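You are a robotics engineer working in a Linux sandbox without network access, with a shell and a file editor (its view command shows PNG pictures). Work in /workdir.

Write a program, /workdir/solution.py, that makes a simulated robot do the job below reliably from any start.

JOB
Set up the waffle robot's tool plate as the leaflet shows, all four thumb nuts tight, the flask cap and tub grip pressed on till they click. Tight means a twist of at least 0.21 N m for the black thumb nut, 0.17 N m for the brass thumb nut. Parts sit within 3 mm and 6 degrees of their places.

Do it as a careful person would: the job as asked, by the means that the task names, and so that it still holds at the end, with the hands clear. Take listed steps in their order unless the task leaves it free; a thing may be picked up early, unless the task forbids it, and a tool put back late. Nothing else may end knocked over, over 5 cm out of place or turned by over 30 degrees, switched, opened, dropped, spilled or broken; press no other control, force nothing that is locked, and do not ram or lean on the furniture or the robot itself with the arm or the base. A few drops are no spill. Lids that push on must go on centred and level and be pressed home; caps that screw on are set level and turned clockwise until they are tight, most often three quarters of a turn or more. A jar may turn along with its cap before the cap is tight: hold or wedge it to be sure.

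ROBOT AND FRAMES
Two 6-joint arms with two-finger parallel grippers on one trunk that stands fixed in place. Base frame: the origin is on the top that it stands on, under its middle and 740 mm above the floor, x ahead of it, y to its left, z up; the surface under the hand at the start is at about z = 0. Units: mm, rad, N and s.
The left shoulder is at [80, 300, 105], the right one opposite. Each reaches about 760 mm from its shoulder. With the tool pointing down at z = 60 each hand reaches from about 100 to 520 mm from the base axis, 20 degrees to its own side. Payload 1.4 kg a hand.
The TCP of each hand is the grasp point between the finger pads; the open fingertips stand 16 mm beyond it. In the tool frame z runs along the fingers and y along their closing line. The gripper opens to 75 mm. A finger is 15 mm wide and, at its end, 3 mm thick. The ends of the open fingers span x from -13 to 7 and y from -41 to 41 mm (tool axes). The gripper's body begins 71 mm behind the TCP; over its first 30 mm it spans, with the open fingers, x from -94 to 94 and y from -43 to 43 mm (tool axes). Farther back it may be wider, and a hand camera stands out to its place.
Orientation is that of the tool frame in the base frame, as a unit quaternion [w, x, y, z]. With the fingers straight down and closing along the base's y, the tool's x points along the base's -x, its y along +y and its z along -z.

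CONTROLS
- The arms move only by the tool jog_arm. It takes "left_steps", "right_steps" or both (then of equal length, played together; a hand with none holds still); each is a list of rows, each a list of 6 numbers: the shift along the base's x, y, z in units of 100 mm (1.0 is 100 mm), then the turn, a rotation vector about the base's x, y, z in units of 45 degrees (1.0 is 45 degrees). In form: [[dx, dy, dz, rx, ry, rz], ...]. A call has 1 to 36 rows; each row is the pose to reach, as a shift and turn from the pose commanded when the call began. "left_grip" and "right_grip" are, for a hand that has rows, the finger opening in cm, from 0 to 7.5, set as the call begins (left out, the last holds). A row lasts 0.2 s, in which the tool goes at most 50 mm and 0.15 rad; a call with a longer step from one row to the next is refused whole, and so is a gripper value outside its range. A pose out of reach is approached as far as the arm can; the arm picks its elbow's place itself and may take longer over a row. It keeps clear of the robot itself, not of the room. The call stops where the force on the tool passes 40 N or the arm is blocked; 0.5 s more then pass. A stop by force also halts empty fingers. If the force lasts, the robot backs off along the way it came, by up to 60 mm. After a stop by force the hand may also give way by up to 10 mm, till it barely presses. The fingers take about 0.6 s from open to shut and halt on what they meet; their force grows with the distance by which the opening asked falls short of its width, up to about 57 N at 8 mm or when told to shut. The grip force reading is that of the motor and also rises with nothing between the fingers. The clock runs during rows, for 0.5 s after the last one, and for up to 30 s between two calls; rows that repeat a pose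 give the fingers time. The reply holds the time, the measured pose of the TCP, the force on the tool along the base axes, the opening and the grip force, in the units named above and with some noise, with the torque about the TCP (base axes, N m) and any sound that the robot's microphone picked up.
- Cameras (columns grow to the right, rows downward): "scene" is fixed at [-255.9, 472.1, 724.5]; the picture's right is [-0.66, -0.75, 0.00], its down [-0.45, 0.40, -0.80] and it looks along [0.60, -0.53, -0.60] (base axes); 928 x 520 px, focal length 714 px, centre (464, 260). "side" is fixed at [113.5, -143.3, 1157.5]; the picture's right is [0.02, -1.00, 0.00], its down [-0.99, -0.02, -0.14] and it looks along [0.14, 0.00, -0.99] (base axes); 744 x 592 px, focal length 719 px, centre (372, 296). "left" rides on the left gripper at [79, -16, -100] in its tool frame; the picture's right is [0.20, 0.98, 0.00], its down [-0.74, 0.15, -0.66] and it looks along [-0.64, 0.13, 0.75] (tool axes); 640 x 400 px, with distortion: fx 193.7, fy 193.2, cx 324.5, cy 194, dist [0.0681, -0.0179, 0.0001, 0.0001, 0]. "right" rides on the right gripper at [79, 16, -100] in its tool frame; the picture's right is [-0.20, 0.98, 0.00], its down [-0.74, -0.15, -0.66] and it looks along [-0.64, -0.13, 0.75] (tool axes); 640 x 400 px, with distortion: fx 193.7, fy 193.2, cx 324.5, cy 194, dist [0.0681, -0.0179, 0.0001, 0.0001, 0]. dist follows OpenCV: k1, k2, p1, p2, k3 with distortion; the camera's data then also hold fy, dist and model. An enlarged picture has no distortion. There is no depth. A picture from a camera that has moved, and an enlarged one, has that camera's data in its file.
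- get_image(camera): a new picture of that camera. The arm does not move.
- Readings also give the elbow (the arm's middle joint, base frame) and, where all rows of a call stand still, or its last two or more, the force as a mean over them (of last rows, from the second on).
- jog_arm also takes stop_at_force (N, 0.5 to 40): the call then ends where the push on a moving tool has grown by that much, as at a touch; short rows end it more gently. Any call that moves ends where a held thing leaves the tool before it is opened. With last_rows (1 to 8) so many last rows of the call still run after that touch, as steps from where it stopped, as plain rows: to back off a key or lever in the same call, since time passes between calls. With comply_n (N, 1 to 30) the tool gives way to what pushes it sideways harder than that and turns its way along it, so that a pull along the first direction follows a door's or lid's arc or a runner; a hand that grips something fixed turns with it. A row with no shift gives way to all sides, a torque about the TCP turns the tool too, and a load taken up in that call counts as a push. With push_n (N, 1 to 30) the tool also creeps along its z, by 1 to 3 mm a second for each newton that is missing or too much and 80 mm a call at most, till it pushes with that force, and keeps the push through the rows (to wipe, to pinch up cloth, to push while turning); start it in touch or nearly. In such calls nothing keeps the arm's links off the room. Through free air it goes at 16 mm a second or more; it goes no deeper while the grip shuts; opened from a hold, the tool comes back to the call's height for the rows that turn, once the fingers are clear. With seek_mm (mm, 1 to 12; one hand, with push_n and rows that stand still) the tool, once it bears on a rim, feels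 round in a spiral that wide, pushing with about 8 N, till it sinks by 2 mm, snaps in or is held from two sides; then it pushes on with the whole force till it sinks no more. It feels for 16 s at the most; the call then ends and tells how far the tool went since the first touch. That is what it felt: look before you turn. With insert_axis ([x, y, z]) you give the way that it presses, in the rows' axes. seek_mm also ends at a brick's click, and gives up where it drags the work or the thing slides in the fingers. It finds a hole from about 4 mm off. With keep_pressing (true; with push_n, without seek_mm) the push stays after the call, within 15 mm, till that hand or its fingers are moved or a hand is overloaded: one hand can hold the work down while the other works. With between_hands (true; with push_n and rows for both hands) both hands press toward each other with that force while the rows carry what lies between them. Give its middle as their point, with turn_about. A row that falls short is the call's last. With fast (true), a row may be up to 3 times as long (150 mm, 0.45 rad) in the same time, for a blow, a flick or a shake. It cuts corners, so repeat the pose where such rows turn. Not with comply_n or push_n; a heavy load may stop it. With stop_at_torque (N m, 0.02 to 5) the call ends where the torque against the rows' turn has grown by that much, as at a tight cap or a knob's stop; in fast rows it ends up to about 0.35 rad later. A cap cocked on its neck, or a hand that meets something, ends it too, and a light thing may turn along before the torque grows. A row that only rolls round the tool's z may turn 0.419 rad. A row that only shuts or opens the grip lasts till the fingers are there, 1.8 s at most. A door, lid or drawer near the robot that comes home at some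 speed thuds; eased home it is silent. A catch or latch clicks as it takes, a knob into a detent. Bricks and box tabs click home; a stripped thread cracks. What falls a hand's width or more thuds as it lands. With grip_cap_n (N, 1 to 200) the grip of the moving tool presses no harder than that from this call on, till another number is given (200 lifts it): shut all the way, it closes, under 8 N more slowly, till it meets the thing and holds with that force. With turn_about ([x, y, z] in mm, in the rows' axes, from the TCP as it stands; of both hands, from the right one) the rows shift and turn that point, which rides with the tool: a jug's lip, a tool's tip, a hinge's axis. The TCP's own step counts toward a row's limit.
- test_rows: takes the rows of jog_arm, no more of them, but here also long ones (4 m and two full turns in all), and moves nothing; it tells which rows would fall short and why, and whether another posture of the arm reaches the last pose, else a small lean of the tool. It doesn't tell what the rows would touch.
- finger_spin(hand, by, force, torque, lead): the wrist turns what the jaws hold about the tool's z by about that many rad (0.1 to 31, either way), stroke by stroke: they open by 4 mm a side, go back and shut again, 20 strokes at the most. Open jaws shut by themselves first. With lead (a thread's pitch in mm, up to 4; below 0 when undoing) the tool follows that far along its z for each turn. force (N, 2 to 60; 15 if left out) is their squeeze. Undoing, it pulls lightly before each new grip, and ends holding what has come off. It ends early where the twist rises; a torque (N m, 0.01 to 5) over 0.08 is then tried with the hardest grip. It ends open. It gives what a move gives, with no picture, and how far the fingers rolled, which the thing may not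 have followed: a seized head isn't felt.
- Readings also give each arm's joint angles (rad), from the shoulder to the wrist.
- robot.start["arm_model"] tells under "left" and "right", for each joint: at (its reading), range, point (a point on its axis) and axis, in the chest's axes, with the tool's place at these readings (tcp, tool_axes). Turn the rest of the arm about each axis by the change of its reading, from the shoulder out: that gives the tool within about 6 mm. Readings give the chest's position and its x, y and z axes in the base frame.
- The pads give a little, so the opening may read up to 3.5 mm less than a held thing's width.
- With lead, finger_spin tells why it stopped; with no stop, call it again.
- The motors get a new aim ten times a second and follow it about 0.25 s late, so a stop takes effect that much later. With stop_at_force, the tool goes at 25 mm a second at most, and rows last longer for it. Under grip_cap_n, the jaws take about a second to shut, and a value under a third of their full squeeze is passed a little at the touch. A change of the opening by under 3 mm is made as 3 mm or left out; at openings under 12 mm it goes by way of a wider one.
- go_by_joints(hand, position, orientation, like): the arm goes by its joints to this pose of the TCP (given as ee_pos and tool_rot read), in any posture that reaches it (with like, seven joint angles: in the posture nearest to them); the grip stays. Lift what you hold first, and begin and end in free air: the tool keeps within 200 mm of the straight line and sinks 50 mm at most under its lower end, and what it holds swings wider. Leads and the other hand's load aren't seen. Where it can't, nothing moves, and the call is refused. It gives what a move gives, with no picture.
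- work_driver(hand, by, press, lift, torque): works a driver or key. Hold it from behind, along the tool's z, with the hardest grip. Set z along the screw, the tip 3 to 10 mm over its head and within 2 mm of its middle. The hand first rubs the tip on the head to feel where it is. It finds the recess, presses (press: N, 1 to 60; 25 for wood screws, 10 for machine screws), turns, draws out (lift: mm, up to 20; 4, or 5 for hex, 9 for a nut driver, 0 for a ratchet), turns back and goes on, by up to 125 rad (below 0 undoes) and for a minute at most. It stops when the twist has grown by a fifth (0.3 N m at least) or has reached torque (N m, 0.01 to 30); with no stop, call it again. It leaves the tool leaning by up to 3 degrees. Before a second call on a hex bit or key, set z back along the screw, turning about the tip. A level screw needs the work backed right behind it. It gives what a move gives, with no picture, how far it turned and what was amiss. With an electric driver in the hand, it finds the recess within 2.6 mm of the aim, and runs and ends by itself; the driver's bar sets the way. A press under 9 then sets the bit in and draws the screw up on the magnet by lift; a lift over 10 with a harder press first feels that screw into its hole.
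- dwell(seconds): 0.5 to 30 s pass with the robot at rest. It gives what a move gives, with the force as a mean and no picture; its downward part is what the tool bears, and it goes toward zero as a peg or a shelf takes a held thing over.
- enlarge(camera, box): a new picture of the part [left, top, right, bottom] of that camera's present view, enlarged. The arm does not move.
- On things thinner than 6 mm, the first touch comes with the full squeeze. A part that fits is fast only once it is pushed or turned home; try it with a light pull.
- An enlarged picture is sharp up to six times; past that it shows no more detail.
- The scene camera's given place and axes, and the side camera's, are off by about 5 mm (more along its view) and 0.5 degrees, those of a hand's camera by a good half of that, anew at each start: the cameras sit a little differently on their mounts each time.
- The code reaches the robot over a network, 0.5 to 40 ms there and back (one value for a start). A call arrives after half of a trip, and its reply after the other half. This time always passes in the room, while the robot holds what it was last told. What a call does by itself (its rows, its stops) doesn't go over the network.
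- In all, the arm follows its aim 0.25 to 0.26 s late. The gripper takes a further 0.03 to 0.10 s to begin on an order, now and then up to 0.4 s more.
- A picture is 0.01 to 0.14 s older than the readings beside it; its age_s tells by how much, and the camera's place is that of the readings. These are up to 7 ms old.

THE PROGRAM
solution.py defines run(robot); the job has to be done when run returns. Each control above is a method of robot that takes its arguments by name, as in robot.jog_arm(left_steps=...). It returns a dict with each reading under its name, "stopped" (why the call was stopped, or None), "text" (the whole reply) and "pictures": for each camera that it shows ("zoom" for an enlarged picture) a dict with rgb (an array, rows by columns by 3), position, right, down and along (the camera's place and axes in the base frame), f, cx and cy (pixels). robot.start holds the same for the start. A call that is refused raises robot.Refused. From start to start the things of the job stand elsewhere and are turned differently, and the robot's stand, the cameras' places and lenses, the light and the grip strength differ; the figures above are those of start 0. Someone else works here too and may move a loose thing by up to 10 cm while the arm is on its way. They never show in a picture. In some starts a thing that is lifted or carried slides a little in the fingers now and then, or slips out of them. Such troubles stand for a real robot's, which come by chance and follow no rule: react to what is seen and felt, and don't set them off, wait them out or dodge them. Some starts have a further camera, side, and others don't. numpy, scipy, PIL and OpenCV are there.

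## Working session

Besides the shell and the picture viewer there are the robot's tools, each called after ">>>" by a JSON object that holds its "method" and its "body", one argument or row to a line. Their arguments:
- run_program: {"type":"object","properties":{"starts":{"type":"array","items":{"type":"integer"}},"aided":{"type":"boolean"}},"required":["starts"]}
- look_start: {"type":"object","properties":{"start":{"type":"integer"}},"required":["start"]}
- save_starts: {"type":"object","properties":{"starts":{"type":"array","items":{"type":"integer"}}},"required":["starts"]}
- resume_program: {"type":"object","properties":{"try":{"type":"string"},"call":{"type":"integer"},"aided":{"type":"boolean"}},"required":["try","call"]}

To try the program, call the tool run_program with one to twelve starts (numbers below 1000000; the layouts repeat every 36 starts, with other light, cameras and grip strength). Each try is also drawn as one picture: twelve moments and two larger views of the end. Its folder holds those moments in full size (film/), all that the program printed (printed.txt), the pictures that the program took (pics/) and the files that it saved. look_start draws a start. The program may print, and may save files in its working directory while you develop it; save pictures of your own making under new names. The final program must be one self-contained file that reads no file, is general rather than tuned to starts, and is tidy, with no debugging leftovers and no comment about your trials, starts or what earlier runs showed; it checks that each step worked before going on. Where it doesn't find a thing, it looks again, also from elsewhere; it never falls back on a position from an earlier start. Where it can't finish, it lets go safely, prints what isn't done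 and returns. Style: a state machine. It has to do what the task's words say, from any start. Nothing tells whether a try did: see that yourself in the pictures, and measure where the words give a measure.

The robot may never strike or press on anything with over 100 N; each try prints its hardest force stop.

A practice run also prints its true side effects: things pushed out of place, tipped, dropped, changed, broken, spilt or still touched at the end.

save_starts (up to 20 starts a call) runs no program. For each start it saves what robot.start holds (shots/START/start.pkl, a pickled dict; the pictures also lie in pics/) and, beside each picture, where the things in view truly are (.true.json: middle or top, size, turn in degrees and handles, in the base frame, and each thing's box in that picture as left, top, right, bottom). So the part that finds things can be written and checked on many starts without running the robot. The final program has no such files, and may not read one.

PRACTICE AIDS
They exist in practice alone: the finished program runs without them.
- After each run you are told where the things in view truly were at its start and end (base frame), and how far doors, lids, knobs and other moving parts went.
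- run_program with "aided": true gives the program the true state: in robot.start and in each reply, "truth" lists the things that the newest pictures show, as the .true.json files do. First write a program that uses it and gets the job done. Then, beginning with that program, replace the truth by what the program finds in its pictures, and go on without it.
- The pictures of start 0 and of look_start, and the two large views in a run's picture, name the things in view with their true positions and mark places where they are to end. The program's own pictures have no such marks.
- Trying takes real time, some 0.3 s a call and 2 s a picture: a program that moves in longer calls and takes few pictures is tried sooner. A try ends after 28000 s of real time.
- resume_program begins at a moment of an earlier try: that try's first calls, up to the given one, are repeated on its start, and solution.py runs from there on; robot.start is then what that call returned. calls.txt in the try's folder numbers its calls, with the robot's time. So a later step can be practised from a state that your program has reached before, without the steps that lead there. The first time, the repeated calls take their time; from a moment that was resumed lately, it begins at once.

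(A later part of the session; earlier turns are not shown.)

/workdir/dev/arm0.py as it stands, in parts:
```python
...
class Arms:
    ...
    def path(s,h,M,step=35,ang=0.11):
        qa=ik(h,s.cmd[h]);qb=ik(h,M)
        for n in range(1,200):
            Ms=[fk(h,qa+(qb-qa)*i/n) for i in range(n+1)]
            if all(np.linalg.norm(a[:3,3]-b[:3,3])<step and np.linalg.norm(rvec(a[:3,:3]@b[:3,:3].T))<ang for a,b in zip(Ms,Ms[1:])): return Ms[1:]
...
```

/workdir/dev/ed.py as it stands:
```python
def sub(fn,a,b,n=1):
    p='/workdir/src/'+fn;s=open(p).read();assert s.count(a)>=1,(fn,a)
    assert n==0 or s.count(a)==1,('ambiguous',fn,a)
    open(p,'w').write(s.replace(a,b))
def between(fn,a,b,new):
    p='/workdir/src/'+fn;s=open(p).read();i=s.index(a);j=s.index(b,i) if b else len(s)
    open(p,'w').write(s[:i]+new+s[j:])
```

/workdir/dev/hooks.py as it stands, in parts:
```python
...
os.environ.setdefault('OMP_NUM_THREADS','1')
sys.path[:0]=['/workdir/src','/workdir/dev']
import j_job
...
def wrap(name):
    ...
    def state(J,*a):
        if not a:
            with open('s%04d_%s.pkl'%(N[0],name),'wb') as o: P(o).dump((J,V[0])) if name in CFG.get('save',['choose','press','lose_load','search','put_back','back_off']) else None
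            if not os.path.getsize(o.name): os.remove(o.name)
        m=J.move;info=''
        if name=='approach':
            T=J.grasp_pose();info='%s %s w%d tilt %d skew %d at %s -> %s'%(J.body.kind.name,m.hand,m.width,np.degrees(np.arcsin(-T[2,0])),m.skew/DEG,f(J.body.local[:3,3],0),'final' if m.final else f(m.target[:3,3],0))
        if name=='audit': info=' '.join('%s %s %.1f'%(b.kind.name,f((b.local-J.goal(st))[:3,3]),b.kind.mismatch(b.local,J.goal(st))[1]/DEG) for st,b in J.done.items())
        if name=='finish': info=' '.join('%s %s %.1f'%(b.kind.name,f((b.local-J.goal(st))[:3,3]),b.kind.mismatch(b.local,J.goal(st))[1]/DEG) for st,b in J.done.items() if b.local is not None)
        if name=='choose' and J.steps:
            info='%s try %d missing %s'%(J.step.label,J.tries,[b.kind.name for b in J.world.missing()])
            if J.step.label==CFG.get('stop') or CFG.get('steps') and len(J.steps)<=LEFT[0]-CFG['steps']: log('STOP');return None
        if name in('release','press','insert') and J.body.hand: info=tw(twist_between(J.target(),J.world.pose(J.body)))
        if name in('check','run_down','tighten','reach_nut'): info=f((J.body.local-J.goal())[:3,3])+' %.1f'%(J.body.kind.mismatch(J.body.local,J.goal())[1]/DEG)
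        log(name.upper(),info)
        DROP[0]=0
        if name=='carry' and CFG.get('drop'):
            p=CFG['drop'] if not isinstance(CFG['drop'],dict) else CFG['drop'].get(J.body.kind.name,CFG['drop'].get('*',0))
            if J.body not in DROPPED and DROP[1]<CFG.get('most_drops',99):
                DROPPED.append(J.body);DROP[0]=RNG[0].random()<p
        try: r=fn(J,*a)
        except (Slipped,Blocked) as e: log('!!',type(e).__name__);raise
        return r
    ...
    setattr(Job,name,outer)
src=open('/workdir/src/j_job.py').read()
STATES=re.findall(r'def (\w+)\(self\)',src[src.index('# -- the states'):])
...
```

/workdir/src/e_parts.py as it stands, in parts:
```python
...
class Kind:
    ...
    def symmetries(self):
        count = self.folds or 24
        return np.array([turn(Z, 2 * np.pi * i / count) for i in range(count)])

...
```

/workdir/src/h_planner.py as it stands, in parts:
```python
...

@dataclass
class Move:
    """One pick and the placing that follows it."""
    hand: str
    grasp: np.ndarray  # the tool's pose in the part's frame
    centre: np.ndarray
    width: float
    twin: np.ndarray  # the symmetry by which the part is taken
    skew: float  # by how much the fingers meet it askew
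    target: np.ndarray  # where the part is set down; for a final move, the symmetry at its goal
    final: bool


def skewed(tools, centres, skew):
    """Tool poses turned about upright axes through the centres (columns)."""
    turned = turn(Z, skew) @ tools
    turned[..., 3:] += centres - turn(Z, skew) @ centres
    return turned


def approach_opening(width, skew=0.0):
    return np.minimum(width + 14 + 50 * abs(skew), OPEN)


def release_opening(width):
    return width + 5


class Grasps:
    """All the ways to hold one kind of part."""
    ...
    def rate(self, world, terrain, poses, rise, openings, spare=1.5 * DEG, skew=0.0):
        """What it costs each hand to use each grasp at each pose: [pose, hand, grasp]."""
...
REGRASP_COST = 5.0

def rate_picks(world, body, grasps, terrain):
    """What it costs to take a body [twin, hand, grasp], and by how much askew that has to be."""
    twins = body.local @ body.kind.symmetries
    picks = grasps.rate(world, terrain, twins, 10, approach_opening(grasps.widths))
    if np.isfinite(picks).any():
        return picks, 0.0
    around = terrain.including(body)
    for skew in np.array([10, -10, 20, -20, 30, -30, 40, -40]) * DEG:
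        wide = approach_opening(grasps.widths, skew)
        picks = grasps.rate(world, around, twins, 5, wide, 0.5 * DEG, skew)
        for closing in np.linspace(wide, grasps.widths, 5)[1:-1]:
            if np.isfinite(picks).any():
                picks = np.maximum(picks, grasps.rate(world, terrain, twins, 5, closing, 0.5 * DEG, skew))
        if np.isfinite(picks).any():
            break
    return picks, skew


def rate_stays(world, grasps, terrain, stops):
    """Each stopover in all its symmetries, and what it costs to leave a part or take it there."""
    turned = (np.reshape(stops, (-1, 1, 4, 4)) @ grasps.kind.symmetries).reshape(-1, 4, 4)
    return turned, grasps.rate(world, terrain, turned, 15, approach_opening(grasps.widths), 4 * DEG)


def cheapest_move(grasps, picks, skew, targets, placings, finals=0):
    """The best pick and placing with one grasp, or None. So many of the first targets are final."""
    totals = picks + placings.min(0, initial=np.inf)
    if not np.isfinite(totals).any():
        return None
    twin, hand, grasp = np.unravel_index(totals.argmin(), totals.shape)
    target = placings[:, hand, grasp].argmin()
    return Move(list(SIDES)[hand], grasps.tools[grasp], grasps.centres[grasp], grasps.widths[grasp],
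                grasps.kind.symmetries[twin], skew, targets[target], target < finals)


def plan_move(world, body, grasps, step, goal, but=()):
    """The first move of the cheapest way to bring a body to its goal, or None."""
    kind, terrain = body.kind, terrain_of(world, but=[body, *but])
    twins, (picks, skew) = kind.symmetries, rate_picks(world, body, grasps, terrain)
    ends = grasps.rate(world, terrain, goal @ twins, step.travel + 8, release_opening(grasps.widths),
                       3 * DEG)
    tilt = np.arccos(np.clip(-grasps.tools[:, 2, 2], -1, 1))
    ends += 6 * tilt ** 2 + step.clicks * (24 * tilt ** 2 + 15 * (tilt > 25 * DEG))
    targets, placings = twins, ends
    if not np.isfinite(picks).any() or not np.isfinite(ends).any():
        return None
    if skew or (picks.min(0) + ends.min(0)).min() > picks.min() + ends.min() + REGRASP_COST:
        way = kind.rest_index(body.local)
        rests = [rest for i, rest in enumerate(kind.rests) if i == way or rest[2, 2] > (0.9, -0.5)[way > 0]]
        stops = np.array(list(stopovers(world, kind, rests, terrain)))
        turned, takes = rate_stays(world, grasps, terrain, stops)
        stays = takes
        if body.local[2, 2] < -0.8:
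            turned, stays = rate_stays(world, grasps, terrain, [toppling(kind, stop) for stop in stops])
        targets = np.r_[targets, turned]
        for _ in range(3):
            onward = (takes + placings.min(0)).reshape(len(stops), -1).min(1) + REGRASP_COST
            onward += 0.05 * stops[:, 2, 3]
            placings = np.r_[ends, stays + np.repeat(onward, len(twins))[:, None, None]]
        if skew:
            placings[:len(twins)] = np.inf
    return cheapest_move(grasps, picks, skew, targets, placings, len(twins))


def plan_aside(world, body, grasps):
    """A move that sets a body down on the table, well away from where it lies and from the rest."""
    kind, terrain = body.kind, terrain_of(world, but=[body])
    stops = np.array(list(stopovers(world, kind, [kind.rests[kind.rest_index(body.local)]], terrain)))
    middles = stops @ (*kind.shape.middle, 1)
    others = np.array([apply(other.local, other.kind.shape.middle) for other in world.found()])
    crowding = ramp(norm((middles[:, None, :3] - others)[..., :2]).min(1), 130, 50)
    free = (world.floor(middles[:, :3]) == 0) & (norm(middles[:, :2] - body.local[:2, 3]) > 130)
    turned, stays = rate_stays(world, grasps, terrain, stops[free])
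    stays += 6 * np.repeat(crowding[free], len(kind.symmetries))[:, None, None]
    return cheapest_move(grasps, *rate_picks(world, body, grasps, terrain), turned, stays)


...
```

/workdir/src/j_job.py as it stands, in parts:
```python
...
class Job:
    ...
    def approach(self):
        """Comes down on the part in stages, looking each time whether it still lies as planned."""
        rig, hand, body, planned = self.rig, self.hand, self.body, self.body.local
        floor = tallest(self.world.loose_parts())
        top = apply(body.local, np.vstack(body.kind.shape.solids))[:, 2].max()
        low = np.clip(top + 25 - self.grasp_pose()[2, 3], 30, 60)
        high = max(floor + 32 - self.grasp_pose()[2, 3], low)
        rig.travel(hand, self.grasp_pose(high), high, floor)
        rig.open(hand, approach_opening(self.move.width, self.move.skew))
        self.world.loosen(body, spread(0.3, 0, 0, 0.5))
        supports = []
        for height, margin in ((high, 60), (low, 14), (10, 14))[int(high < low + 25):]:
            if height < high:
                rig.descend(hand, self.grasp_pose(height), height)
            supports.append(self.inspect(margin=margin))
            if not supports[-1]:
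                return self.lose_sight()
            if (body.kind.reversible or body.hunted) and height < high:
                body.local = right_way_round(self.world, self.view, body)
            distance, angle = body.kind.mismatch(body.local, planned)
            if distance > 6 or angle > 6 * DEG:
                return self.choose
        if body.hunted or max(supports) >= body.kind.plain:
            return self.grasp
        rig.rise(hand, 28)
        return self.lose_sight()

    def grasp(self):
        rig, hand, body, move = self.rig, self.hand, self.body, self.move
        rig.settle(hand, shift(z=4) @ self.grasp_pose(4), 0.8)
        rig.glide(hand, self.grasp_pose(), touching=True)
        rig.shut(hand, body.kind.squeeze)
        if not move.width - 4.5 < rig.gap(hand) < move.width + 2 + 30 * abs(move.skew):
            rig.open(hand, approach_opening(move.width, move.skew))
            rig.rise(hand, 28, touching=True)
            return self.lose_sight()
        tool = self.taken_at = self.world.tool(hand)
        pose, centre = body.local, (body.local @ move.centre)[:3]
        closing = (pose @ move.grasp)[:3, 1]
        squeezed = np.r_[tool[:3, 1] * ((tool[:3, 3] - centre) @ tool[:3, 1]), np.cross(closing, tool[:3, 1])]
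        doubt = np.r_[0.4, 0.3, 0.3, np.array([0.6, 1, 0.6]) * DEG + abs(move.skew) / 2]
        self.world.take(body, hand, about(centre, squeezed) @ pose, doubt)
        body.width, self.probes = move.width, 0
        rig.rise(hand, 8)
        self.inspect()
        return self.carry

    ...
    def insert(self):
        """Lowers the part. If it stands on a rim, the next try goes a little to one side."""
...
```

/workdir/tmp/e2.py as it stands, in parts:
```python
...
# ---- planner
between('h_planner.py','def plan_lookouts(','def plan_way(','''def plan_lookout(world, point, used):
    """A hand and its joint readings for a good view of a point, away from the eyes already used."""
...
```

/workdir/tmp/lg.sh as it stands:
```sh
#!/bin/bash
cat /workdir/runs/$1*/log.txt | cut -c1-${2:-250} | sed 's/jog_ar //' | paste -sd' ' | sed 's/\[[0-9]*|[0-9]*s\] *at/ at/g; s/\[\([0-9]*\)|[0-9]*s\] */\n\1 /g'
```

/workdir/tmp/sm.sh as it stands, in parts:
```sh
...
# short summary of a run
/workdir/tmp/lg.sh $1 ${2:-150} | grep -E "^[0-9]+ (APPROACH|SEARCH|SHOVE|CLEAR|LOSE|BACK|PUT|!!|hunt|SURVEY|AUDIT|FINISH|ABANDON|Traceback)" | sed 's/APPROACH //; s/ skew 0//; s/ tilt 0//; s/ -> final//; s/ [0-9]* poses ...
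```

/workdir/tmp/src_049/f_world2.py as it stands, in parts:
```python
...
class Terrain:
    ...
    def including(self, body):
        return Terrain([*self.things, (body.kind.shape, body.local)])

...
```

```bash
cd /workdir; cat > tmp/e.py <<'EOF'
import sys;sys.path.insert(0,'/workdir/dev')
from ed import *
sub('h_planner.py',"""    skew: float  # by how much the fingers meet it askew
""","""    skew: float  # by how much the fingers meet it askew
    opening: float  # with which they come down on it
""")
sub('h_planner.py','''def approach_opening(width, skew=0.0):
    return np.minimum(width + 14 + 50 * abs(skew), OPEN)
''','''def approach_opening(width, room=14):
    return np.minimum(width + room, OPEN)
''')
between('h_planner.py','def rate_picks','def rate_stays','''@dataclass
class Picks:
    """The ways to take a body where it lies."""
    costs: np.ndarray  # [twin, hand, grasp]
    skew: float
    openings: np.ndarray


def rate_picks(world, body, grasps, terrain):
    """The ways to take a body squarely, or else with little room, or else askew."""
    twins = body.local @ body.kind.symmetries
    for room in (14, 6):
        openings = approach_opening(grasps.widths, room)
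        costs = grasps.rate(world, terrain, twins, 10, openings)
        if np.isfinite(costs).any():
            return Picks(costs, 0.0, openings)
    around = terrain.including(body)
    for skew in np.array([10, -10, 20, -20, 30, -30, 40, -40]) * DEG:
        openings = approach_opening(grasps.widths, 14 + 50 * abs(skew))
        costs = grasps.rate(world, around, twins, 5, openings, 0.5 * DEG, skew)
        for closing in np.linspace(openings, grasps.widths, 5)[1:-1]:
            if np.isfinite(costs).any():
                costs = np.maximum(costs, grasps.rate(world, terrain, twins, 5, closing, 0.5 * DEG, skew))
        if np.isfinite(costs).any():
            break
    return Picks(costs, skew, openings)


''')
sub('h_planner.py',"def cheapest_move(grasps, picks, skew, targets, placings, finals=0):","def cheapest_move(grasps, picks, targets, placings, finals=0):")
sub('h_planner.py',"totals = picks + placings.min(0, initial=np.inf)","totals = picks.costs + placings.min(0, initial=np.inf)")
sub('h_planner.py',"grasps.kind.symmetries[twin], skew, targets[target], target < finals)","grasps.kind.symmetries[twin], picks.skew, picks.openings[grasp], targets[target],\n                target < finals)")
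sub('h_planner.py',"twins, (picks, skew) = kind.symmetries, rate_picks(world, body, grasps, terrain)","twins, picks = kind.symmetries, rate_picks(world, body, grasps, terrain)")
sub('h_planner.py',"""    if not np.isfinite(picks).any() or not np.isfinite(ends).any():
        return None
    if skew or (picks.min(0) + ends.min(0)).min() > picks.min() + ends.min() + REGRASP_COST:
""","""    ideal = picks.costs.min() + ends.min()
    if not np.isfinite(ideal):
        return None
    if picks.skew or (picks.costs.min(0) + ends.min(0)).min() > ideal + REGRASP_COST:
""")
sub('h_planner.py',"        if skew:\n            placings","        if picks.skew:\n            placings")
sub('h_planner.py',"cheapest_move(grasps, picks, skew, targets, placings, len(twins))","cheapest_move(grasps, picks, targets, placings, len(twins))")
sub('h_planner.py',"cheapest_move(grasps, *rate_picks(","cheapest_move(grasps, rate_picks(")
sub('j_job.py',"approach_opening(self.move.width, self.move.skew)","self.move.opening")
sub('j_job.py',"approach_opening(move.width, move.skew)","move.opening")
sub('../dev/hooks.py',"info='%s %s w%d tilt %d skew %d at %s -> %s'%(J.body.kind.name,m.hand,m.width,","info='%s %s w%d+%d tilt %d skew %d at %s -> %s'%(J.body.kind.name,m.hand,m.width,m.opening-m.width,")
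EOF
python3 tmp/e.py; sed -i 's/s\/ skew 0\/\/;/s\/ skew 0\/\/; s\/+14 \/ \/;/' tmp/sm.sh; cat tmp/sm.sh;  echo '{"keep":0,"resume":["049_start52/s0555_choose.pkl"],"steps":1}' > dev/cfg.json
```

```text
#!/bin/bash
# short summary of a run
/workdir/tmp/lg.sh $1 ${2:-150} | grep -E "^[0-9]+ (APPROACH|SEARCH|SHOVE|CLEAR|LOSE|BACK|PUT|!!|hunt|SURVEY|AUDIT|FINISH|ABANDON|Traceback)" | sed 's/APPROACH //; s/ skew 0//; s/+14 / /; s/ tilt 0//; s/ -> final//; s/ [0-9]* poses//' | cut -c1-${2:-100}
```

>>> {"method": "resume_program", "body": {
  "try": "049_start52",
  "call": 555
}}

```text
start 52: the program ran to its end; ended at 916 s after 76 calls; force stops 0; side effects: none; picture: runs/053_start52/film.png
truly, at the start (base frame, mm): fork dock middle [295.0, 101.0, 6.0], turned 67.0 degrees; flask holder middle [453.0, 124.0, 18.0], turned -108.0 degrees; tub cradle middle [342.0, -372.0, 8.0], turned -103.0 degrees; fork body middle [568.0, 173.0, 23.0], turned -164.0 degrees; fork skewer middle [330.0, 256.0, 6.0], turned -19.0 degrees; fork skewer middle [127.0, 178.0, 6.0], turned -46.0 degrees; fork clamp middle [162.0, 20.0, 8.0], turned 105.0 degrees; small flask middle [433.0, -542.0, 46.0], turned -59.0 degrees; small batter tub middle [293.0, -582.0, 23.0], turned 133.0 degrees; corded pull block middle [528.0, -359.0, 16.0], turned -21.0 degrees; oil brush middle [557.0, -430.0, 36.0], turned -137.0 degrees; black thumb nut middle [517.0, -246.0, 8.0], turned -95.0 degrees; black thumb nut middle [76.0, 42.0, 8.0], turned -53.0 degrees; black thumb nut middle [504.0, -31.0, 8.0], turned -103.0 degrees; brass thumb nut middle [430.0, -121.0, 8.0], turned 129.0 degrees; flask cap middle [443.0, -289.0, 9.0], turned 108.0 degrees
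truly, at the end (base frame, mm): fork dock middle [276.0, -25.0, 18.0], turned -90.0 degrees; flask holder middle [279.0, -115.0, 30.0], turned -90.0 degrees; tub cradle middle [315.0, -200.0, 20.0], turned -90.0 degrees; fork body middle [304.0, -25.0, 38.0], turned 91.0 degrees; fork skewer middle [348.0, -6.0, 32.0], turned -90.0 degrees; fork skewer middle [348.0, -44.0, 32.0], turned -90.0 degrees; fork clamp middle [304.0, -25.0, 43.0], turned 87.0 degrees; small flask middle [433.0, -542.0, 46.0], turned -59.0 degrees; small batter tub middle [293.0, -582.0, 23.0], turned 133.0 degrees; corded pull block middle [528.0, -359.0, 16.0], turned -21.0 degrees; oil brush middle [557.0, -430.0, 36.0], turned -137.0 degrees; black thumb nut middle [237.0, -200.0, 30.0], turned 147.0 degrees; black thumb nut middle [237.0, -115.0, 30.0], turned 69.0 degrees; black thumb nut middle [237.0, -25.0, 30.0], turned -116.0 degrees; brass thumb nut middle [304.0, -25.0, 59.0], turned 48.0 degrees; flask cap middle [443.0, -289.0, 9.0], turned 108.0 degrees
real 230 cpu 10 MB 167
```

```bash
cd /workdir; echo '{"keep":0}' > dev/cfg.json; rm -rf tmp/src_053; cp -r src tmp/src_053; df -h . | tail -1; du -sh runs
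```

```text
/dev/vda        252G   17G   65G  21% /
15G	runs
```

>>> {"method": "run_program", "body": {
  "starts": [72,73,74,75,76,77,78,79,80,81,82,83]
}}

```text
start 72: the program ran to its end; ended at 1157 s after 805 calls; force stops 0; side effects: none; picture: runs/054_start72/film.png
truly, at the start (base frame, mm): fork dock middle [314.0, 127.0, 6.0], turned 166.0 degrees; flask holder middle [141.0, -54.0, 18.0], turned -163.0 degrees; tub cradle middle [271.0, -405.0, 8.0], turned 98.0 degrees; fork body middle [505.0, -20.0, 23.0], turned 155.0 degrees; fork skewer middle [426.0, 231.0, 6.0], turned -14.0 degrees; fork skewer middle [514.0, 221.0, 6.0], turned -39.0 degrees; fork clamp middle [475.0, 112.0, 8.0], turned -95.0 degrees; small flask middle [545.0, -540.0, 46.0], turned 49.0 degrees; small batter tub middle [212.0, -540.0, 23.0], turned -19.0 degrees; corded pull block middle [476.0, -190.0, 16.0], turned -13.0 degrees; oil brush middle [542.0, -457.0, 36.0], turned -129.0 degrees; black thumb nut middle [479.0, 48.0, 8.0], turned -101.0 degrees; black thumb nut middle [216.0, 111.0, 8.0], turned 154.0 degrees; black thumb nut middle [158.0, -241.0, 8.0], turned -20.0 degrees; brass thumb nut middle [507.0, -111.0, 8.0], turned -60.0 degrees; flask cap middle [437.0, -118.0, 9.0], turned -78.0 degrees
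truly, at the end (base frame, mm): fork dock middle [276.0, -25.0, 18.0], turned -90.0 degrees; flask holder middle [279.0, -115.0, 30.0], turned -90.0 degrees; tub cradle middle [315.0, -200.0, 20.0], turned -90.0 degrees; fork body middle [304.0, -26.0, 38.0], turned 91.0 degrees; fork skewer middle [348.0, -7.0, 32.0], turned -90.0 degrees; fork skewer middle [348.0, -45.0, 32.0], turned -90.0 degrees; fork clamp middle [304.0, -26.0, 43.0], turned 88.0 degrees; small flask middle [307.0, -114.0, 62.0], turned 79.0 degrees; small batter tub middle [341.0, -200.0, 39.0], turned -90.0 degrees; corded pull block middle [260.0, -280.0, 28.0], turned -90.0 degrees; oil brush middle [360.0, -280.0, 52.0], turned 128.0 degrees; black thumb nut middle [237.0, -25.0, 30.0], turned -6.0 degrees; black thumb nut middle [237.0, -115.0, 30.0], turned -97.0 degrees; black thumb nut middle [237.0, -200.0, 30.0], turned -1.0 degrees; brass thumb nut middle [304.0, -26.0, 59.0], turned -97.0 degrees; flask cap middle [307.0, -114.0, 105.0], turned 102.0 degrees
The plate is set up.
real 1764 cpu 140 MB 418

start 73: the program ran to its end; ended at 1206 s after 816 calls; force stops 0; side effects: none; picture: runs/054_start73/film.png
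truly, at the start (base frame, mm): fork dock middle [332.0, 377.0, 6.0], turned -80.0 degrees; flask holder middle [268.0, 626.0, 18.0], turned -165.0 degrees; tub cradle middle [170.0, -101.0, 8.0], turned 100.0 degrees; fork body middle [117.0, 131.0, 23.0], turned 12.0 degrees; fork skewer middle [414.0, 515.0, 6.0], turned 143.0 degrees; fork clamp middle [469.0, 330.0, 8.0], turned 134.0 degrees; small flask middle [388.0, -140.0, 46.0], turned 65.0 degrees; small batter tub middle [327.0, -298.0, 23.0], turned 3.0 degrees; corded pull block middle [199.0, -233.0, 16.0], turned 53.0 degrees; oil brush middle [318.0, -53.0, 36.0], turned -138.0 degrees; black thumb nut middle [435.0, 219.0, 8.0], turned 15.0 degrees; black thumb nut middle [404.0, -64.0, 8.0], turned -154.0 degrees; black thumb nut middle [564.0, -76.0, 8.0], turned 136.0 degrees; brass thumb nut middle [318.0, -128.0, 8.0], turned 63.0 degrees; flask cap middle [461.0, 114.0, 9.0], turned 127.0 degrees; tub grip middle [681.0, -67.0, 11.0], turned 14.0 degrees
truly, at the end (base frame, mm): fork dock middle [276.0, 275.0, 18.0], turned -90.0 degrees; flask holder middle [278.0, 185.0, 30.0], turned -90.0 degrees; tub cradle middle [315.0, 100.0, 20.0], turned -90.0 degrees; fork body middle [304.0, 275.0, 38.0], turned 91.0 degrees; fork skewer middle [348.0, 256.0, 32.0], turned -90.0 degrees; fork skewer middle [348.0, 294.0, 32.0], turned -90.0 degrees; fork clamp middle [303.0, 275.0, 43.0], turned 89.0 degrees; small flask middle [306.0, 184.0, 62.0], turned 80.0 degrees; small batter tub middle [343.0, 100.0, 39.0], turned -90.0 degrees; corded pull block middle [260.0, 20.0, 28.0], turned -90.0 degrees; oil brush middle [360.0, 20.0, 52.0], turned 102.0 degrees; black thumb nut middle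 [237.0, 100.0, 30.0], turned 23.0 degrees; black thumb nut middle [237.0, 185.0, 30.0], turned 87.0 degrees; black thumb nut middle [237.0, 275.0, 30.0], turned 170.0 degrees; brass thumb nut middle [304.0, 275.0, 59.0], turned 119.0 degrees; flask cap middle [306.0, 184.0, 105.0], turned -68.0 degrees
The plate is set up.
real 1807 cpu 173 MB 408

start 74: the program did not end by itself; ended at 19 s after 21 calls; force stops 0; side effects: none; picture: runs/054_start74/film.png
truly, at the start (base frame, mm): fork dock middle [291.0, 56.0, 6.0], turned -122.0 degrees; flask holder middle [454.0, 17.0, 18.0], turned 13.0 degrees; tub cradle middle [244.0, -528.0, 8.0], turned -114.0 degrees; fork body middle [216.0, 231.0, 23.0], turned -61.0 degrees; fork skewer middle [593.0, -1.0, 6.0], turned -46.0 degrees; fork skewer middle [86.0, 117.0, 6.0], turned 35.0 degrees; fork clamp middle [473.0, 186.0, 8.0], turned -82.0 degrees; small flask middle [169.0, -667.0, 46.0], turned -151.0 degrees; small batter tub middle [530.0, -637.0, 23.0], turned 66.0 degrees; corded pull block middle [365.0, -678.0, 16.0], turned -131.0 degrees; oil brush middle [428.0, -545.0, 36.0], turned 81.0 degrees; black thumb nut middle [354.0, 148.0, 8.0], turned 5.0 degrees; black thumb nut middle [508.0, -253.0, 8.0], turned 2.0 degrees; black thumb nut middle [446.0, -270.0, 8.0], turned 52.0 degrees; brass thumb nut middle [189.0, -78.0, 8.0], turned -126.0 degrees; flask cap middle [450.0, -85.0, 9.0], turned -159.0 degrees
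truly, at the end (base frame, mm): fork dock middle [291.0, 56.0, 6.0], turned -122.0 degrees; flask holder middle [454.0, 17.0, 18.0], turned 13.0 degrees; tub cradle middle [244.0, -528.0, 8.0], turned -114.0 degrees; fork body middle [216.0, 231.0, 23.0], turned -61.0 degrees; fork skewer middle [593.0, -1.0, 6.0], turned -46.0 degrees; fork skewer middle [86.0, 117.0, 6.0], turned 35.0 degrees; fork clamp middle [473.0, 186.0, 8.0], turned -82.0 degrees; small flask middle [169.0, -667.0, 46.0], turned -151.0 degrees; small batter tub middle [530.0, -637.0, 23.0], turned 66.0 degrees; corded pull block middle [365.0, -678.0, 16.0], turned -131.0 degrees; oil brush middle [428.0, -545.0, 36.0], turned 81.0 degrees; black thumb nut middle [354.0, 148.0, 8.0], turned 5.0 degrees; black thumb nut middle [508.0, -253.0, 8.0], turned 2.0 degrees; black thumb nut middle [446.0, -270.0, 8.0], turned 52.0 degrees; brass thumb nut middle [189.0, -78.0, 8.0], turned -126.0 degrees; flask cap middle [450.0, -85.0, 9.0], turned -159.0 degrees

start 75: the program ran to its end; ended at 1308 s after 942 calls; force stops 0; side effects: none; picture: runs/054_start75/film.png
truly, at the start (base frame, mm): fork dock middle [220.0, 61.0, 6.0], turned -52.0 degrees; flask holder middle [401.0, 70.0, 18.0], turned 50.0 degrees; tub cradle middle [294.0, -371.0, 8.0], turned -101.0 degrees; fork body middle [236.0, 192.0, 23.0], turned -65.0 degrees; fork skewer middle [491.0, 171.0, 6.0], turned -84.0 degrees; fork skewer middle [228.0, 362.0, 6.0], turned -14.0 degrees; fork clamp middle [377.0, 239.0, 8.0], turned 94.0 degrees; small flask middle [444.0, -579.0, 46.0], turned -15.0 degrees; small batter tub middle [234.0, -464.0, 23.0], turned -88.0 degrees; corded pull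 block middle [404.0, -483.0, 16.0], turned 0.0 degrees; oil brush middle [239.0, -568.0, 36.0], turned 76.0 degrees; black thumb nut middle [538.0, -17.0, 8.0], turned 177.0 degrees; black thumb nut middle [497.0, -224.0, 8.0], turned 151.0 degrees; black thumb nut middle [431.0, -82.0, 8.0], turned -126.0 degrees; brass thumb nut middle [543.0, -85.0, 8.0], turned 127.0 degrees; flask cap middle [434.0, -144.0, 9.0], turned -103.0 degrees
truly, at the end (base frame, mm): fork dock middle [276.0, -25.0, 18.0], turned -90.0 degrees; flask holder middle [279.0, -115.0, 30.0], turned -90.0 degrees; tub cradle middle [315.0, -200.0, 20.0], turned -90.0 degrees; fork body middle [304.0, -25.0, 38.0], turned -89.0 degrees; fork skewer middle [348.0, -6.0, 32.0], turned -90.0 degrees; fork skewer middle [348.0, -44.0, 32.0], turned -90.0 degrees; fork clamp middle [304.0, -25.0, 43.0], turned 88.0 degrees; small flask middle [307.0, -115.0, 62.0], turned 151.0 degrees; small batter tub middle [343.0, -200.0, 39.0], turned -90.0 degrees; corded pull block middle [260.0, -280.0, 28.0], turned 90.0 degrees; oil brush middle [360.0, -280.0, 52.0], turned 76.0 degrees; black thumb nut middle [237.0, -25.0, 30.0], turned 90.0 degrees; black thumb nut middle [237.0, -115.0, 30.0], turned -53.0 degrees; black thumb nut middle [237.0, -200.0, 30.0], turned -135.0 degrees; brass thumb nut middle [304.0, -25.0, 59.0], turned 80.0 degrees; flask cap middle [307.0, -115.0, 105.0], turned 63.0 degrees
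The plate is set up.
real 1944 cpu 189 MB 334

start 76: the program ran to its end; ended at 1763 s after 864 calls; force stops 0; side effects: none; picture: runs/054_start76/film.png
truly, at the start (base frame, mm): fork dock middle [141.0, -98.0, 6.0], turned -60.0 degrees; flask holder middle [311.0, 176.0, 18.0], turned -105.0 degrees; tub cradle middle [323.0, -575.0, 8.0], turned 154.0 degrees; fork body middle [107.0, 85.0, 23.0], turned -145.0 degrees; fork skewer middle [557.0, 66.0, 6.0], turned -46.0 degrees; fork skewer middle [460.0, 213.0, 6.0], turned -75.0 degrees; fork clamp middle [291.0, 71.0, 8.0], turned -97.0 degrees; small flask middle [387.0, -720.0, 46.0], turned -158.0 degrees; small batter tub middle [174.0, -575.0, 23.0], turned 28.0 degrees; corded pull block middle [614.0, -548.0, 16.0], turned 67.0 degrees; oil brush middle [455.0, -313.0, 36.0], turned 162.0 degrees; black thumb nut middle [451.0, 41.0, 8.0], turned 82.0 degrees; black thumb nut middle [443.0, -402.0, 8.0], turned -68.0 degrees; black thumb nut middle [513.0, -441.0, 8.0], turned -133.0 degrees; brass thumb nut middle [536.0, -200.0, 8.0], turned 86.0 degrees; flask cap middle [454.0, -136.0, 9.0], turned 67.0 degrees
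truly, at the end (base frame, mm): fork dock middle [276.0, -125.0, 18.0], turned -90.0 degrees; flask holder middle [278.0, -215.0, 30.0], turned -90.0 degrees; tub cradle middle [315.0, -300.0, 20.0], turned -90.0 degrees; fork body middle [304.0, -125.0, 38.0], turned -89.0 degrees; fork skewer middle [348.0, -107.0, 32.0], turned -90.0 degrees; fork skewer middle [348.0, -145.0, 32.0], turned -90.0 degrees; fork clamp middle [303.0, -125.0, 43.0], turned -92.0 degrees; small flask middle [307.0, -214.0, 62.0], turned -98.0 degrees; small batter tub middle [343.0, -300.0, 39.0], turned -90.0 degrees; corded pull block middle [614.0, -548.0, 16.0], turned 67.0 degrees; oil brush middle [360.0, -380.0, 52.0], turned 147.0 degrees; black thumb nut middle [237.0, -215.0, 30.0], turned 60.0 degrees; black thumb nut middle [237.0, -300.0, 30.0], turned -7.0 degrees; black thumb nut middle [237.0, -125.0, 30.0], turned 84.0 degrees; brass thumb nut middle [304.0, -125.0, 59.0], turned 77.0 degrees; flask cap middle [307.0, -214.0, 105.0], turned 67.0 degrees
Not done: pull block
real 2468 cpu 325 MB 474

start 77: the program ran to its end; ended at 1521 s after 785 calls; force stops 0; side effects: none; picture: runs/054_start77/film.png
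truly, at the start (base frame, mm): fork dock middle [268.0, 108.0, 6.0], turned 99.0 degrees; flask holder middle [420.0, 73.0, 18.0], turned -60.0 degrees; tub cradle middle [207.0, -397.0, 8.0], turned -89.0 degrees; fork body middle [242.0, 208.0, 23.0], turned -24.0 degrees; fork skewer middle [517.0, 196.0, 6.0], turned -74.0 degrees; fork skewer middle [219.0, 302.0, 6.0], turned 54.0 degrees; fork clamp middle [453.0, 309.0, 8.0], turned 15.0 degrees; small flask middle [592.0, -467.0, 46.0], turned -80.0 degrees; small batter tub middle [197.0, -511.0, 23.0], turned -101.0 degrees; corded pull block middle [389.0, -394.0, 16.0], turned 131.0 degrees; oil brush middle [473.0, -555.0, 36.0], turned -79.0 degrees; black thumb nut middle [483.0, -177.0, 8.0], turned -155.0 degrees; black thumb nut middle [192.0, -55.0, 8.0], turned 79.0 degrees; black thumb nut middle [516.0, -56.0, 8.0], turned -64.0 degrees; brass thumb nut middle [466.0, -291.0, 8.0], turned -12.0 degrees; flask cap middle [138.0, -138.0, 9.0], turned 47.0 degrees
truly, at the end (base frame, mm): fork dock middle [276.0, -25.0, 18.0], turned -90.0 degrees; flask holder middle [278.0, -115.0, 30.0], turned -90.0 degrees; tub cradle middle [314.0, -200.0, 20.0], turned -90.0 degrees; fork body middle [304.0, -25.0, 38.0], turned 91.0 degrees; fork skewer middle [348.0, -6.0, 32.0], turned -90.0 degrees; fork skewer middle [348.0, -44.0, 32.0], turned -90.0 degrees; fork clamp middle [304.0, -25.0, 43.0], turned -92.0 degrees; small flask middle [306.0, -115.0, 62.0], turned -37.0 degrees; small batter tub middle [341.0, -200.0, 39.0], turned -90.0 degrees; corded pull block middle [260.0, -280.0, 28.0], turned 91.0 degrees; oil brush middle [360.0, -280.0, 52.0], turned -168.0 degrees; black thumb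 nut middle [237.0, -115.0, 30.0], turned -143.0 degrees; black thumb nut middle [237.0, -200.0, 30.0], turned -85.0 degrees; black thumb nut middle [237.0, -25.0, 30.0], turned -42.0 degrees; brass thumb nut middle [304.0, -25.0, 59.0], turned -19.0 degrees; flask cap middle [306.0, -115.0, 105.0], turned -88.0 degrees
The plate is set up.
real 2118 cpu 174 MB 422

start 78: the program ran to its end; ended at 1128 s after 794 calls; force stops 0; side effects: none; picture: runs/054_start78/film.png
truly, at the start (base frame, mm): fork dock middle [144.0, 447.0, 6.0], turned -61.0 degrees; flask holder middle [374.0, 295.0, 18.0], turned -99.0 degrees; tub cradle middle [188.0, -171.0, 8.0], turned -91.0 degrees; fork body middle [246.0, 315.0, 23.0], turned -111.0 degrees; fork skewer middle [477.0, 19.0, 6.0], turned -175.0 degrees; fork skewer middle [399.0, 397.0, 6.0], turned -91.0 degrees; fork clamp middle [525.0, 453.0, 8.0], turned -28.0 degrees; small flask middle [305.0, -401.0, 46.0], turned -87.0 degrees; small batter tub middle [284.0, -260.0, 23.0], turned -81.0 degrees; corded pull block middle [363.0, -168.0, 16.0], turned -152.0 degrees; oil brush middle [425.0, -137.0, 36.0], turned -177.0 degrees; black thumb nut middle [251.0, 518.0, 8.0], turned -35.0 degrees; black thumb nut middle [181.0, 69.0, 8.0], turned -6.0 degrees; black thumb nut middle [524.0, 241.0, 8.0], turned 42.0 degrees; brass thumb nut middle [477.0, -205.0, 8.0], turned -40.0 degrees; flask cap middle [492.0, 189.0, 9.0], turned 4.0 degrees
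truly, at the end (base frame, mm): fork dock middle [277.0, 175.0, 18.0], turned -91.0 degrees; flask holder middle [278.0, 85.0, 30.0], turned -90.0 degrees; tub cradle middle [314.0, 0.0, 20.0], turned -90.0 degrees; fork body middle [304.0, 175.0, 38.0], turned 90.0 degrees; fork skewer middle [348.0, 155.0, 32.0], turned -91.0 degrees; fork skewer middle [348.0, 193.0, 32.0], turned -91.0 degrees; fork clamp middle [304.0, 175.0, 43.0], turned -92.0 degrees; small flask middle [305.0, 84.0, 62.0], turned 137.0 degrees; small batter tub middle [342.0, 0.0, 39.0], turned -90.0 degrees; corded pull block middle [260.0, -80.0, 28.0], turned -90.0 degrees; oil brush middle [360.0, -80.0, 52.0], turned -177.0 degrees; black thumb nut middle [237.0, 175.0, 30.0], turned 121.0 degrees; black thumb nut middle [237.0, 0.0, 30.0], turned -17.0 degrees; black thumb nut middle [237.0, 85.0, 30.0], turned -50.0 degrees; brass thumb nut middle [304.0, 175.0, 59.0], turned 47.0 degrees; flask cap middle [305.0, 84.0, 105.0], turned -11.0 degrees
The plate is set up.
real 1768 cpu 190 MB 408

start 79: the program ran to its end; ended at 1542 s after 827 calls; force stops 0; side effects: none; picture: runs/054_start79/film.png
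truly, at the start (base frame, mm): fork dock middle [186.0, 542.0, 6.0], turned 148.0 degrees; flask holder middle [309.0, 509.0, 18.0], turned -179.0 degrees; tub cradle middle [185.0, 43.0, 8.0], turned -102.0 degrees; fork body middle [80.0, 533.0, 23.0], turned 72.0 degrees; fork skewer middle [420.0, 622.0, 6.0], turned -9.0 degrees; fork skewer middle [288.0, 753.0, 6.0], turned -55.0 degrees; fork clamp middle [510.0, 616.0, 8.0], turned 94.0 degrees; small flask middle [437.0, 251.0, 46.0], turned -51.0 degrees; small batter tub middle [255.0, -138.0, 23.0], turned 154.0 degrees; corded pull block middle [453.0, -175.0, 16.0], turned -8.0 degrees; oil brush middle [496.0, 31.0, 36.0], turned -128.0 degrees; black thumb nut middle [503.0, 399.0, 8.0], turned -24.0 degrees; black thumb nut middle [152.0, 237.0, 8.0], turned -97.0 degrees; black thumb nut middle [461.0, 89.0, 8.0], turned 16.0 degrees; brass thumb nut middle [396.0, 19.0, 8.0], turned -134.0 degrees; flask cap middle [475.0, 157.0, 9.0], turned -34.0 degrees
truly, at the end (base frame, mm): fork dock middle [277.0, 375.0, 18.0], turned -90.0 degrees; flask holder middle [278.0, 285.0, 30.0], turned -90.0 degrees; tub cradle middle [315.0, 200.0, 20.0], turned -90.0 degrees; fork body middle [304.0, 375.0, 38.0], turned 91.0 degrees; fork skewer middle [348.0, 393.0, 32.0], turned -91.0 degrees; fork skewer middle [348.0, 355.0, 32.0], turned -90.0 degrees; fork clamp middle [304.0, 375.0, 43.0], turned 88.0 degrees; small flask middle [305.0, 284.0, 62.0], turned -96.0 degrees; small batter tub middle [342.0, 199.0, 39.0], turned -90.0 degrees; corded pull block middle [260.0, 120.0, 28.0], turned 90.0 degrees; oil brush middle [360.0, 120.0, 52.0], turned -143.0 degrees; black thumb nut middle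 [237.0, 285.0, 30.0], turned -171.0 degrees; black thumb nut middle [237.0, 200.0, 30.0], turned 58.0 degrees; black thumb nut middle [237.0, 375.0, 30.0], turned 158.0 degrees; brass thumb nut middle [304.0, 375.0, 59.0], turned -158.0 degrees; flask cap middle [305.0, 284.0, 105.0], turned -80.0 degrees
The plate is set up.
real 2203 cpu 168 MB 426

start 80: the program ran to its end; ended at 1751 s after 941 calls; force stops 0; side effects: none; picture: runs/054_start80/film.png
truly, at the start (base frame, mm): fork dock middle [251.0, -29.0, 6.0], turned -103.0 degrees; flask holder middle [429.0, -11.0, 18.0], turned -54.0 degrees; tub cradle middle [226.0, -474.0, 8.0], turned -78.0 degrees; fork body middle [470.0, 172.0, 23.0], turned 80.0 degrees; fork skewer middle [66.0, 106.0, 6.0], turned 161.0 degrees; fork skewer middle [371.0, 244.0, 6.0], turned -21.0 degrees; fork clamp middle [143.0, -61.0, 8.0], turned -108.0 degrees; small flask middle [498.0, -629.0, 46.0], turned 162.0 degrees; small batter tub middle [152.0, -625.0, 23.0], turned -93.0 degrees; corded pull block middle [452.0, -245.0, 16.0], turned 97.0 degrees; oil brush middle [319.0, -657.0, 36.0], turned 11.0 degrees; black thumb nut middle [504.0, 82.0, 8.0], turned -80.0 degrees; black thumb nut middle [343.0, 89.0, 8.0], turned -119.0 degrees; black thumb nut middle [497.0, -161.0, 8.0], turned -30.0 degrees; brass thumb nut middle [437.0, -183.0, 8.0], turned 5.0 degrees; flask cap middle [191.0, -174.0, 9.0], turned -159.0 degrees
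truly, at the end (base frame, mm): fork dock middle [277.0, -125.0, 18.0], turned -90.0 degrees; flask holder middle [279.0, -215.0, 30.0], turned -90.0 degrees; tub cradle middle [315.0, -300.0, 20.0], turned -90.0 degrees; fork body middle [304.0, -126.0, 38.0], turned 91.0 degrees; fork skewer middle [348.0, -145.0, 32.0], turned -91.0 degrees; fork skewer middle [348.0, -107.0, 32.0], turned -90.0 degrees; fork clamp middle [304.0, -126.0, 43.0], turned -92.0 degrees; small flask middle [306.0, -215.0, 62.0], turned -168.0 degrees; small batter tub middle [342.0, -300.0, 39.0], turned -90.0 degrees; corded pull block middle [260.0, -380.0, 28.0], turned 91.0 degrees; oil brush middle [360.0, -381.0, 52.0], turned 56.0 degrees; black thumb nut middle [237.0, -125.0, 30.0], turned -135.0 degrees; black thumb nut middle [237.0, -215.0, 30.0], turned 79.0 degrees; black thumb nut middle [237.0, -300.0, 30.0], turned 34.0 degrees; brass thumb nut middle [304.0, -126.0, 59.0], turned -89.0 degrees; flask cap middle [306.0, -215.0, 105.0], turned 171.0 degrees
The plate is set up.
real 2344 cpu 203 MB 338

start 81: the program ran to its end; ended at 1572 s after 848 calls; force stops 0; side effects: none; picture: runs/054_start81/film.png
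truly, at the start (base frame, mm): fork dock middle [228.0, 81.0, 6.0], turned -77.0 degrees; flask holder middle [403.0, 116.0, 18.0], turned -76.0 degrees; tub cradle middle [290.0, -370.0, 8.0], turned -81.0 degrees; fork body middle [368.0, 201.0, 23.0], turned 2.0 degrees; fork skewer middle [59.0, 180.0, 6.0], turned 106.0 degrees; fork skewer middle [403.0, 336.0, 6.0], turned -36.0 degrees; fork clamp middle [452.0, 213.0, 8.0], turned 178.0 degrees; small flask middle [436.0, -305.0, 46.0], turned -171.0 degrees; small batter tub middle [170.0, -504.0, 23.0], turned -54.0 degrees; corded pull block middle [488.0, -394.0, 16.0], turned 163.0 degrees; oil brush middle [359.0, -525.0, 36.0], turned 19.0 degrees; black thumb nut middle [434.0, -14.0, 8.0], turned -15.0 degrees; black thumb nut middle [159.0, -198.0, 8.0], turned 169.0 degrees; black thumb nut middle [464.0, -223.0, 8.0], turned -155.0 degrees; brass thumb nut middle [449.0, -478.0, 8.0], turned -119.0 degrees; flask cap middle [449.0, -96.0, 9.0], turned 4.0 degrees
truly, at the end (base frame, mm): fork dock middle [276.0, -25.0, 18.0], turned -91.0 degrees; flask holder middle [278.0, -115.0, 30.0], turned -90.0 degrees; tub cradle middle [315.0, -200.0, 20.0], turned -90.0 degrees; fork body middle [304.0, -26.0, 38.0], turned 90.0 degrees; fork skewer middle [348.0, -7.0, 32.0], turned -91.0 degrees; fork skewer middle [348.0, -45.0, 32.0], turned -91.0 degrees; fork clamp middle [304.0, -26.0, 43.0], turned 87.0 degrees; small flask middle [306.0, -114.0, 62.0], turned -141.0 degrees; small batter tub middle [342.0, -201.0, 39.0], turned -90.0 degrees; corded pull block middle [260.0, -280.0, 28.0], turned 90.0 degrees; oil brush middle [360.0, -279.0, 52.0], turned -86.0 degrees; black thumb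 nut middle [237.0, -115.0, 30.0], turned 97.0 degrees; black thumb nut middle [237.0, -200.0, 30.0], turned 179.0 degrees; black thumb nut middle [237.0, -25.0, 30.0], turned 30.0 degrees; brass thumb nut middle [304.0, -26.0, 59.0], turned 82.0 degrees; flask cap middle [306.0, -114.0, 105.0], turned 153.0 degrees
The plate is set up.
real 2207 cpu 161 MB 396

start 82: the program ran to its end; ended at 1207 s after 807 calls; force stops 0; side effects: none; picture: runs/054_start82/film.png
truly, at the start (base frame, mm): fork dock middle [279.0, 61.0, 6.0], turned -90.0 degrees; flask holder middle [329.0, 182.0, 18.0], turned 9.0 degrees; tub cradle middle [347.0, -408.0, 8.0], turned -93.0 degrees; fork body middle [111.0, 157.0, 23.0], turned 75.0 degrees; fork skewer middle [413.0, 118.0, 6.0], turned -2.0 degrees; fork skewer middle [183.0, 157.0, 6.0], turned -171.0 degrees; fork clamp middle [346.0, 321.0, 8.0], turned 116.0 degrees; small flask middle [481.0, -575.0, 46.0], turned 167.0 degrees; small batter tub middle [300.0, -630.0, 23.0], turned -35.0 degrees; corded pull block middle [506.0, -364.0, 16.0], turned -67.0 degrees; oil brush middle [447.0, -84.0, 36.0], turned -106.0 degrees; black thumb nut middle [448.0, -20.0, 8.0], turned -18.0 degrees; black thumb nut middle [132.0, -1.0, 8.0], turned 134.0 degrees; black thumb nut middle [486.0, 86.0, 8.0], turned 74.0 degrees; brass thumb nut middle [148.0, -65.0, 8.0], turned -108.0 degrees; flask cap middle [476.0, -282.0, 9.0], turned -128.0 degrees
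truly, at the end (base frame, mm): fork dock middle [276.0, -25.0, 18.0], turned -90.0 degrees; flask holder middle [279.0, -115.0, 30.0], turned -90.0 degrees; tub cradle middle [315.0, -200.0, 20.0], turned -90.0 degrees; fork body middle [304.0, -26.0, 38.0], turned 90.0 degrees; fork skewer middle [348.0, -7.0, 32.0], turned -91.0 degrees; fork skewer middle [347.0, -45.0, 32.0], turned -91.0 degrees; fork clamp middle [304.0, -26.0, 43.0], turned 88.0 degrees; small flask middle [306.0, -115.0, 62.0], turned -133.0 degrees; small batter tub middle [342.0, -200.0, 39.0], turned -90.0 degrees; corded pull block middle [260.0, -280.0, 28.0], turned 91.0 degrees; oil brush middle [361.0, -280.0, 52.0], turned -120.0 degrees; black thumb nut middle [237.0, -115.0, 30.0], turned -62.0 degrees; black thumb nut middle [237.0, -200.0, 30.0], turned 32.0 degrees; black thumb nut middle [237.0, -25.0, 30.0], turned -152.0 degrees; brass thumb nut middle [304.0, -26.0, 59.0], turned -125.0 degrees; flask cap middle [306.0, -115.0, 105.0], turned 129.0 degrees
The plate is set up.
real 1839 cpu 187 MB 359

start 83: the program ran to its end; ended at 1740 s after 954 calls; force stops 0; side effects: none; picture: runs/054_start83/film.png
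truly, at the start (base frame, mm): fork dock middle [263.0, 68.0, 6.0], turned -90.0 degrees; flask holder middle [407.0, 94.0, 18.0], turned -101.0 degrees; tub cradle middle [304.0, -377.0, 8.0], turned -103.0 degrees; fork body middle [163.0, 167.0, 23.0], turned 50.0 degrees; fork skewer middle [506.0, 176.0, 6.0], turned -92.0 degrees; fork skewer middle [331.0, 189.0, 6.0], turned 93.0 degrees; fork clamp middle [173.0, -42.0, 8.0], turned -128.0 degrees; small flask middle [306.0, -473.0, 46.0], turned -94.0 degrees; small batter tub middle [225.0, -515.0, 23.0], turned -169.0 degrees; corded pull block middle [559.0, -480.0, 16.0], turned -143.0 degrees; oil brush middle [452.0, -493.0, 36.0], turned -80.0 degrees; black thumb nut middle [169.0, -184.0, 8.0], turned -75.0 degrees; black thumb nut middle [432.0, -133.0, 8.0], turned 80.0 degrees; black thumb nut middle [513.0, 14.0, 8.0], turned -45.0 degrees; brass thumb nut middle [473.0, -319.0, 8.0], turned 159.0 degrees; flask cap middle [444.0, -245.0, 9.0], turned 34.0 degrees
truly, at the end (base frame, mm): fork dock middle [276.0, -25.0, 18.0], turned -90.0 degrees; flask holder middle [279.0, -115.0, 30.0], turned -90.0 degrees; tub cradle middle [315.0, -200.0, 20.0], turned -90.0 degrees; fork body middle [304.0, -25.0, 38.0], turned 91.0 degrees; fork skewer middle [348.0, -44.0, 32.0], turned -90.0 degrees; fork skewer middle [348.0, -6.0, 32.0], turned -90.0 degrees; fork clamp middle [304.0, -24.0, 43.0], turned 89.0 degrees; small flask middle [307.0, -115.0, 62.0], turned -18.0 degrees; small batter tub middle [342.0, -199.0, 39.0], turned -90.0 degrees; corded pull block middle [260.0, -280.0, 28.0], turned -90.0 degrees; oil brush middle [360.0, -280.0, 52.0], turned -50.0 degrees; black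 thumb nut middle [237.0, -200.0, 30.0], turned -87.0 degrees; black thumb nut middle [237.0, -115.0, 30.0], turned -156.0 degrees; black thumb nut middle [237.0, -25.0, 30.0], turned -115.0 degrees; brass thumb nut middle [304.0, -25.0, 59.0], turned -66.0 degrees; flask cap middle [307.0, -115.0, 105.0], turned -84.0 degrees
The plate is set up.
real 2444 cpu 199 MB 473
```

```bash
cd /workdir; ls runs/054_start74 | head -20; tail -5 runs/054_start74/log.txt | cut -c1-300; cat runs/054_start74/printed.txt | tail; tail -4 runs/054_start74/calls.txt; dmesg 2>/dev/null | tail -3; free -m; nproc
```

```text
calls.txt
film
film.png
log.txt
pics
printed.txt
solution.py
v001.jpg
[1|6s]     jog_ar l 16 [-203.9 240.9 189.6]  -> [196.4 539.0 305.8] F [0 -2 -5] M [0.06 -0.07 -0.06] gap 75.0 0.2   t4
[1|6s]       at [-1.1 0.8 1.9]
[2|9s]     jog_ar r 15 [-201.1 -240.6 174.2]  -> [197.6 -538.6 305.3] F [-1 0 -5] M [-0.06 -0.02 0.02] gap 75.0 0.1   t8
[2|9s]       at [0.1 -0.4 1.4]
[9|22s]   view 1 scene 
18 18.7 s enlarge
19 18.7 s enlarge
20 18.7 s enlarge
21 18.8 s enlarge
               total        used        free      shared  buff/cache   available
Mem:            3984         404        2789          13        1057        3580
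Swap:              0           0           0
2
```

```bash
cd /workdir; tmp/sm.sh 054_start76 120 | tail -n +15 | head -60
```

```text
395 body right w44 at [107 89 0] 
422 skewer right w12 tilt 30 at [526 40 -0] 
448 skewer left w12 at [418 206 -0] -> [121 40 0] 
470 skewer right w12 at [121 40 0] 
499 clamp right w60 at [291 75 0] 
525 brass right w24 at [537 -195 -0] 
605 tub right w50 at [176 -572 1] -> [134 -5 0] 
627 tub right w50 at [133 -6 0] 
652 flask right w21 tilt 29 at [391 -716 0] 
680 grip right w32 tilt 10 at [554 -329 11] -> [325 -33 11] 
702 grip left w32 tilt 49 at [326 -32 11] -> [163 15 0] 
724 grip right w32 at [162 16 -0] 
751 cap right w29 at [456 -131 -0] 
777 brush right w30 at [457 -309 -0] 
803 SEARCH  
808 hunt pull -> [616.9 -543.8 0.3][-3 -1 67] 0.85 101 False 15s 
815 hunt pull -> [616.8 -544.3 -2.5][-2 1 -113] 0.77 162 True 16s 
815 CLEAR_WAY  
815 SHOVE  
815 SEARCH  
820 hunt pull -> [617.1 -543.5 0.8][1 -4 -112] 0.86 102 False 15s 
827 hunt pull -> [617.0 -544.4 -2.3][-2 0 -113] 0.78 171 True 18s 
827 CLEAR_WAY  
827 SHOVE  
827 SEARCH  
832 hunt pull -> [617.2 -543.5 1.2][-4 -1 67] 0.86 101 False 15s 
839 hunt pull -> [617.1 -544.2 -1.9][1 2 67] 0.81 184 True 15s 
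839 CLEAR_WAY  
839 SHOVE  
839 SEARCH  
844 hunt pull -> [617.5 -543.5 0.1][-4 -2 67] 0.84 92 False 15s 
851 hunt pull -> [616.6 -543.8 -2.0][1 2 66] 0.77 162 True 16s 
851 CLEAR_WAY  
851 SHOVE  
851 SEARCH  
856 hunt pull -> [617.3 -543.6 0.7][-4 -1 67] 0.86 98 False 16s 
863 hunt pull -> [617.0 -544.2 -2.2][1 2 67] 0.80 176 True 15s 
863 FINISH cradle [0.3 -0.2 -0.2] 0.2 holder [-0.2 0.3 -0.2] 0.2 dock [-0.2 -0.2 -0.3] 0.2 nut [-0.1 -0.1 0.0] 0 
```

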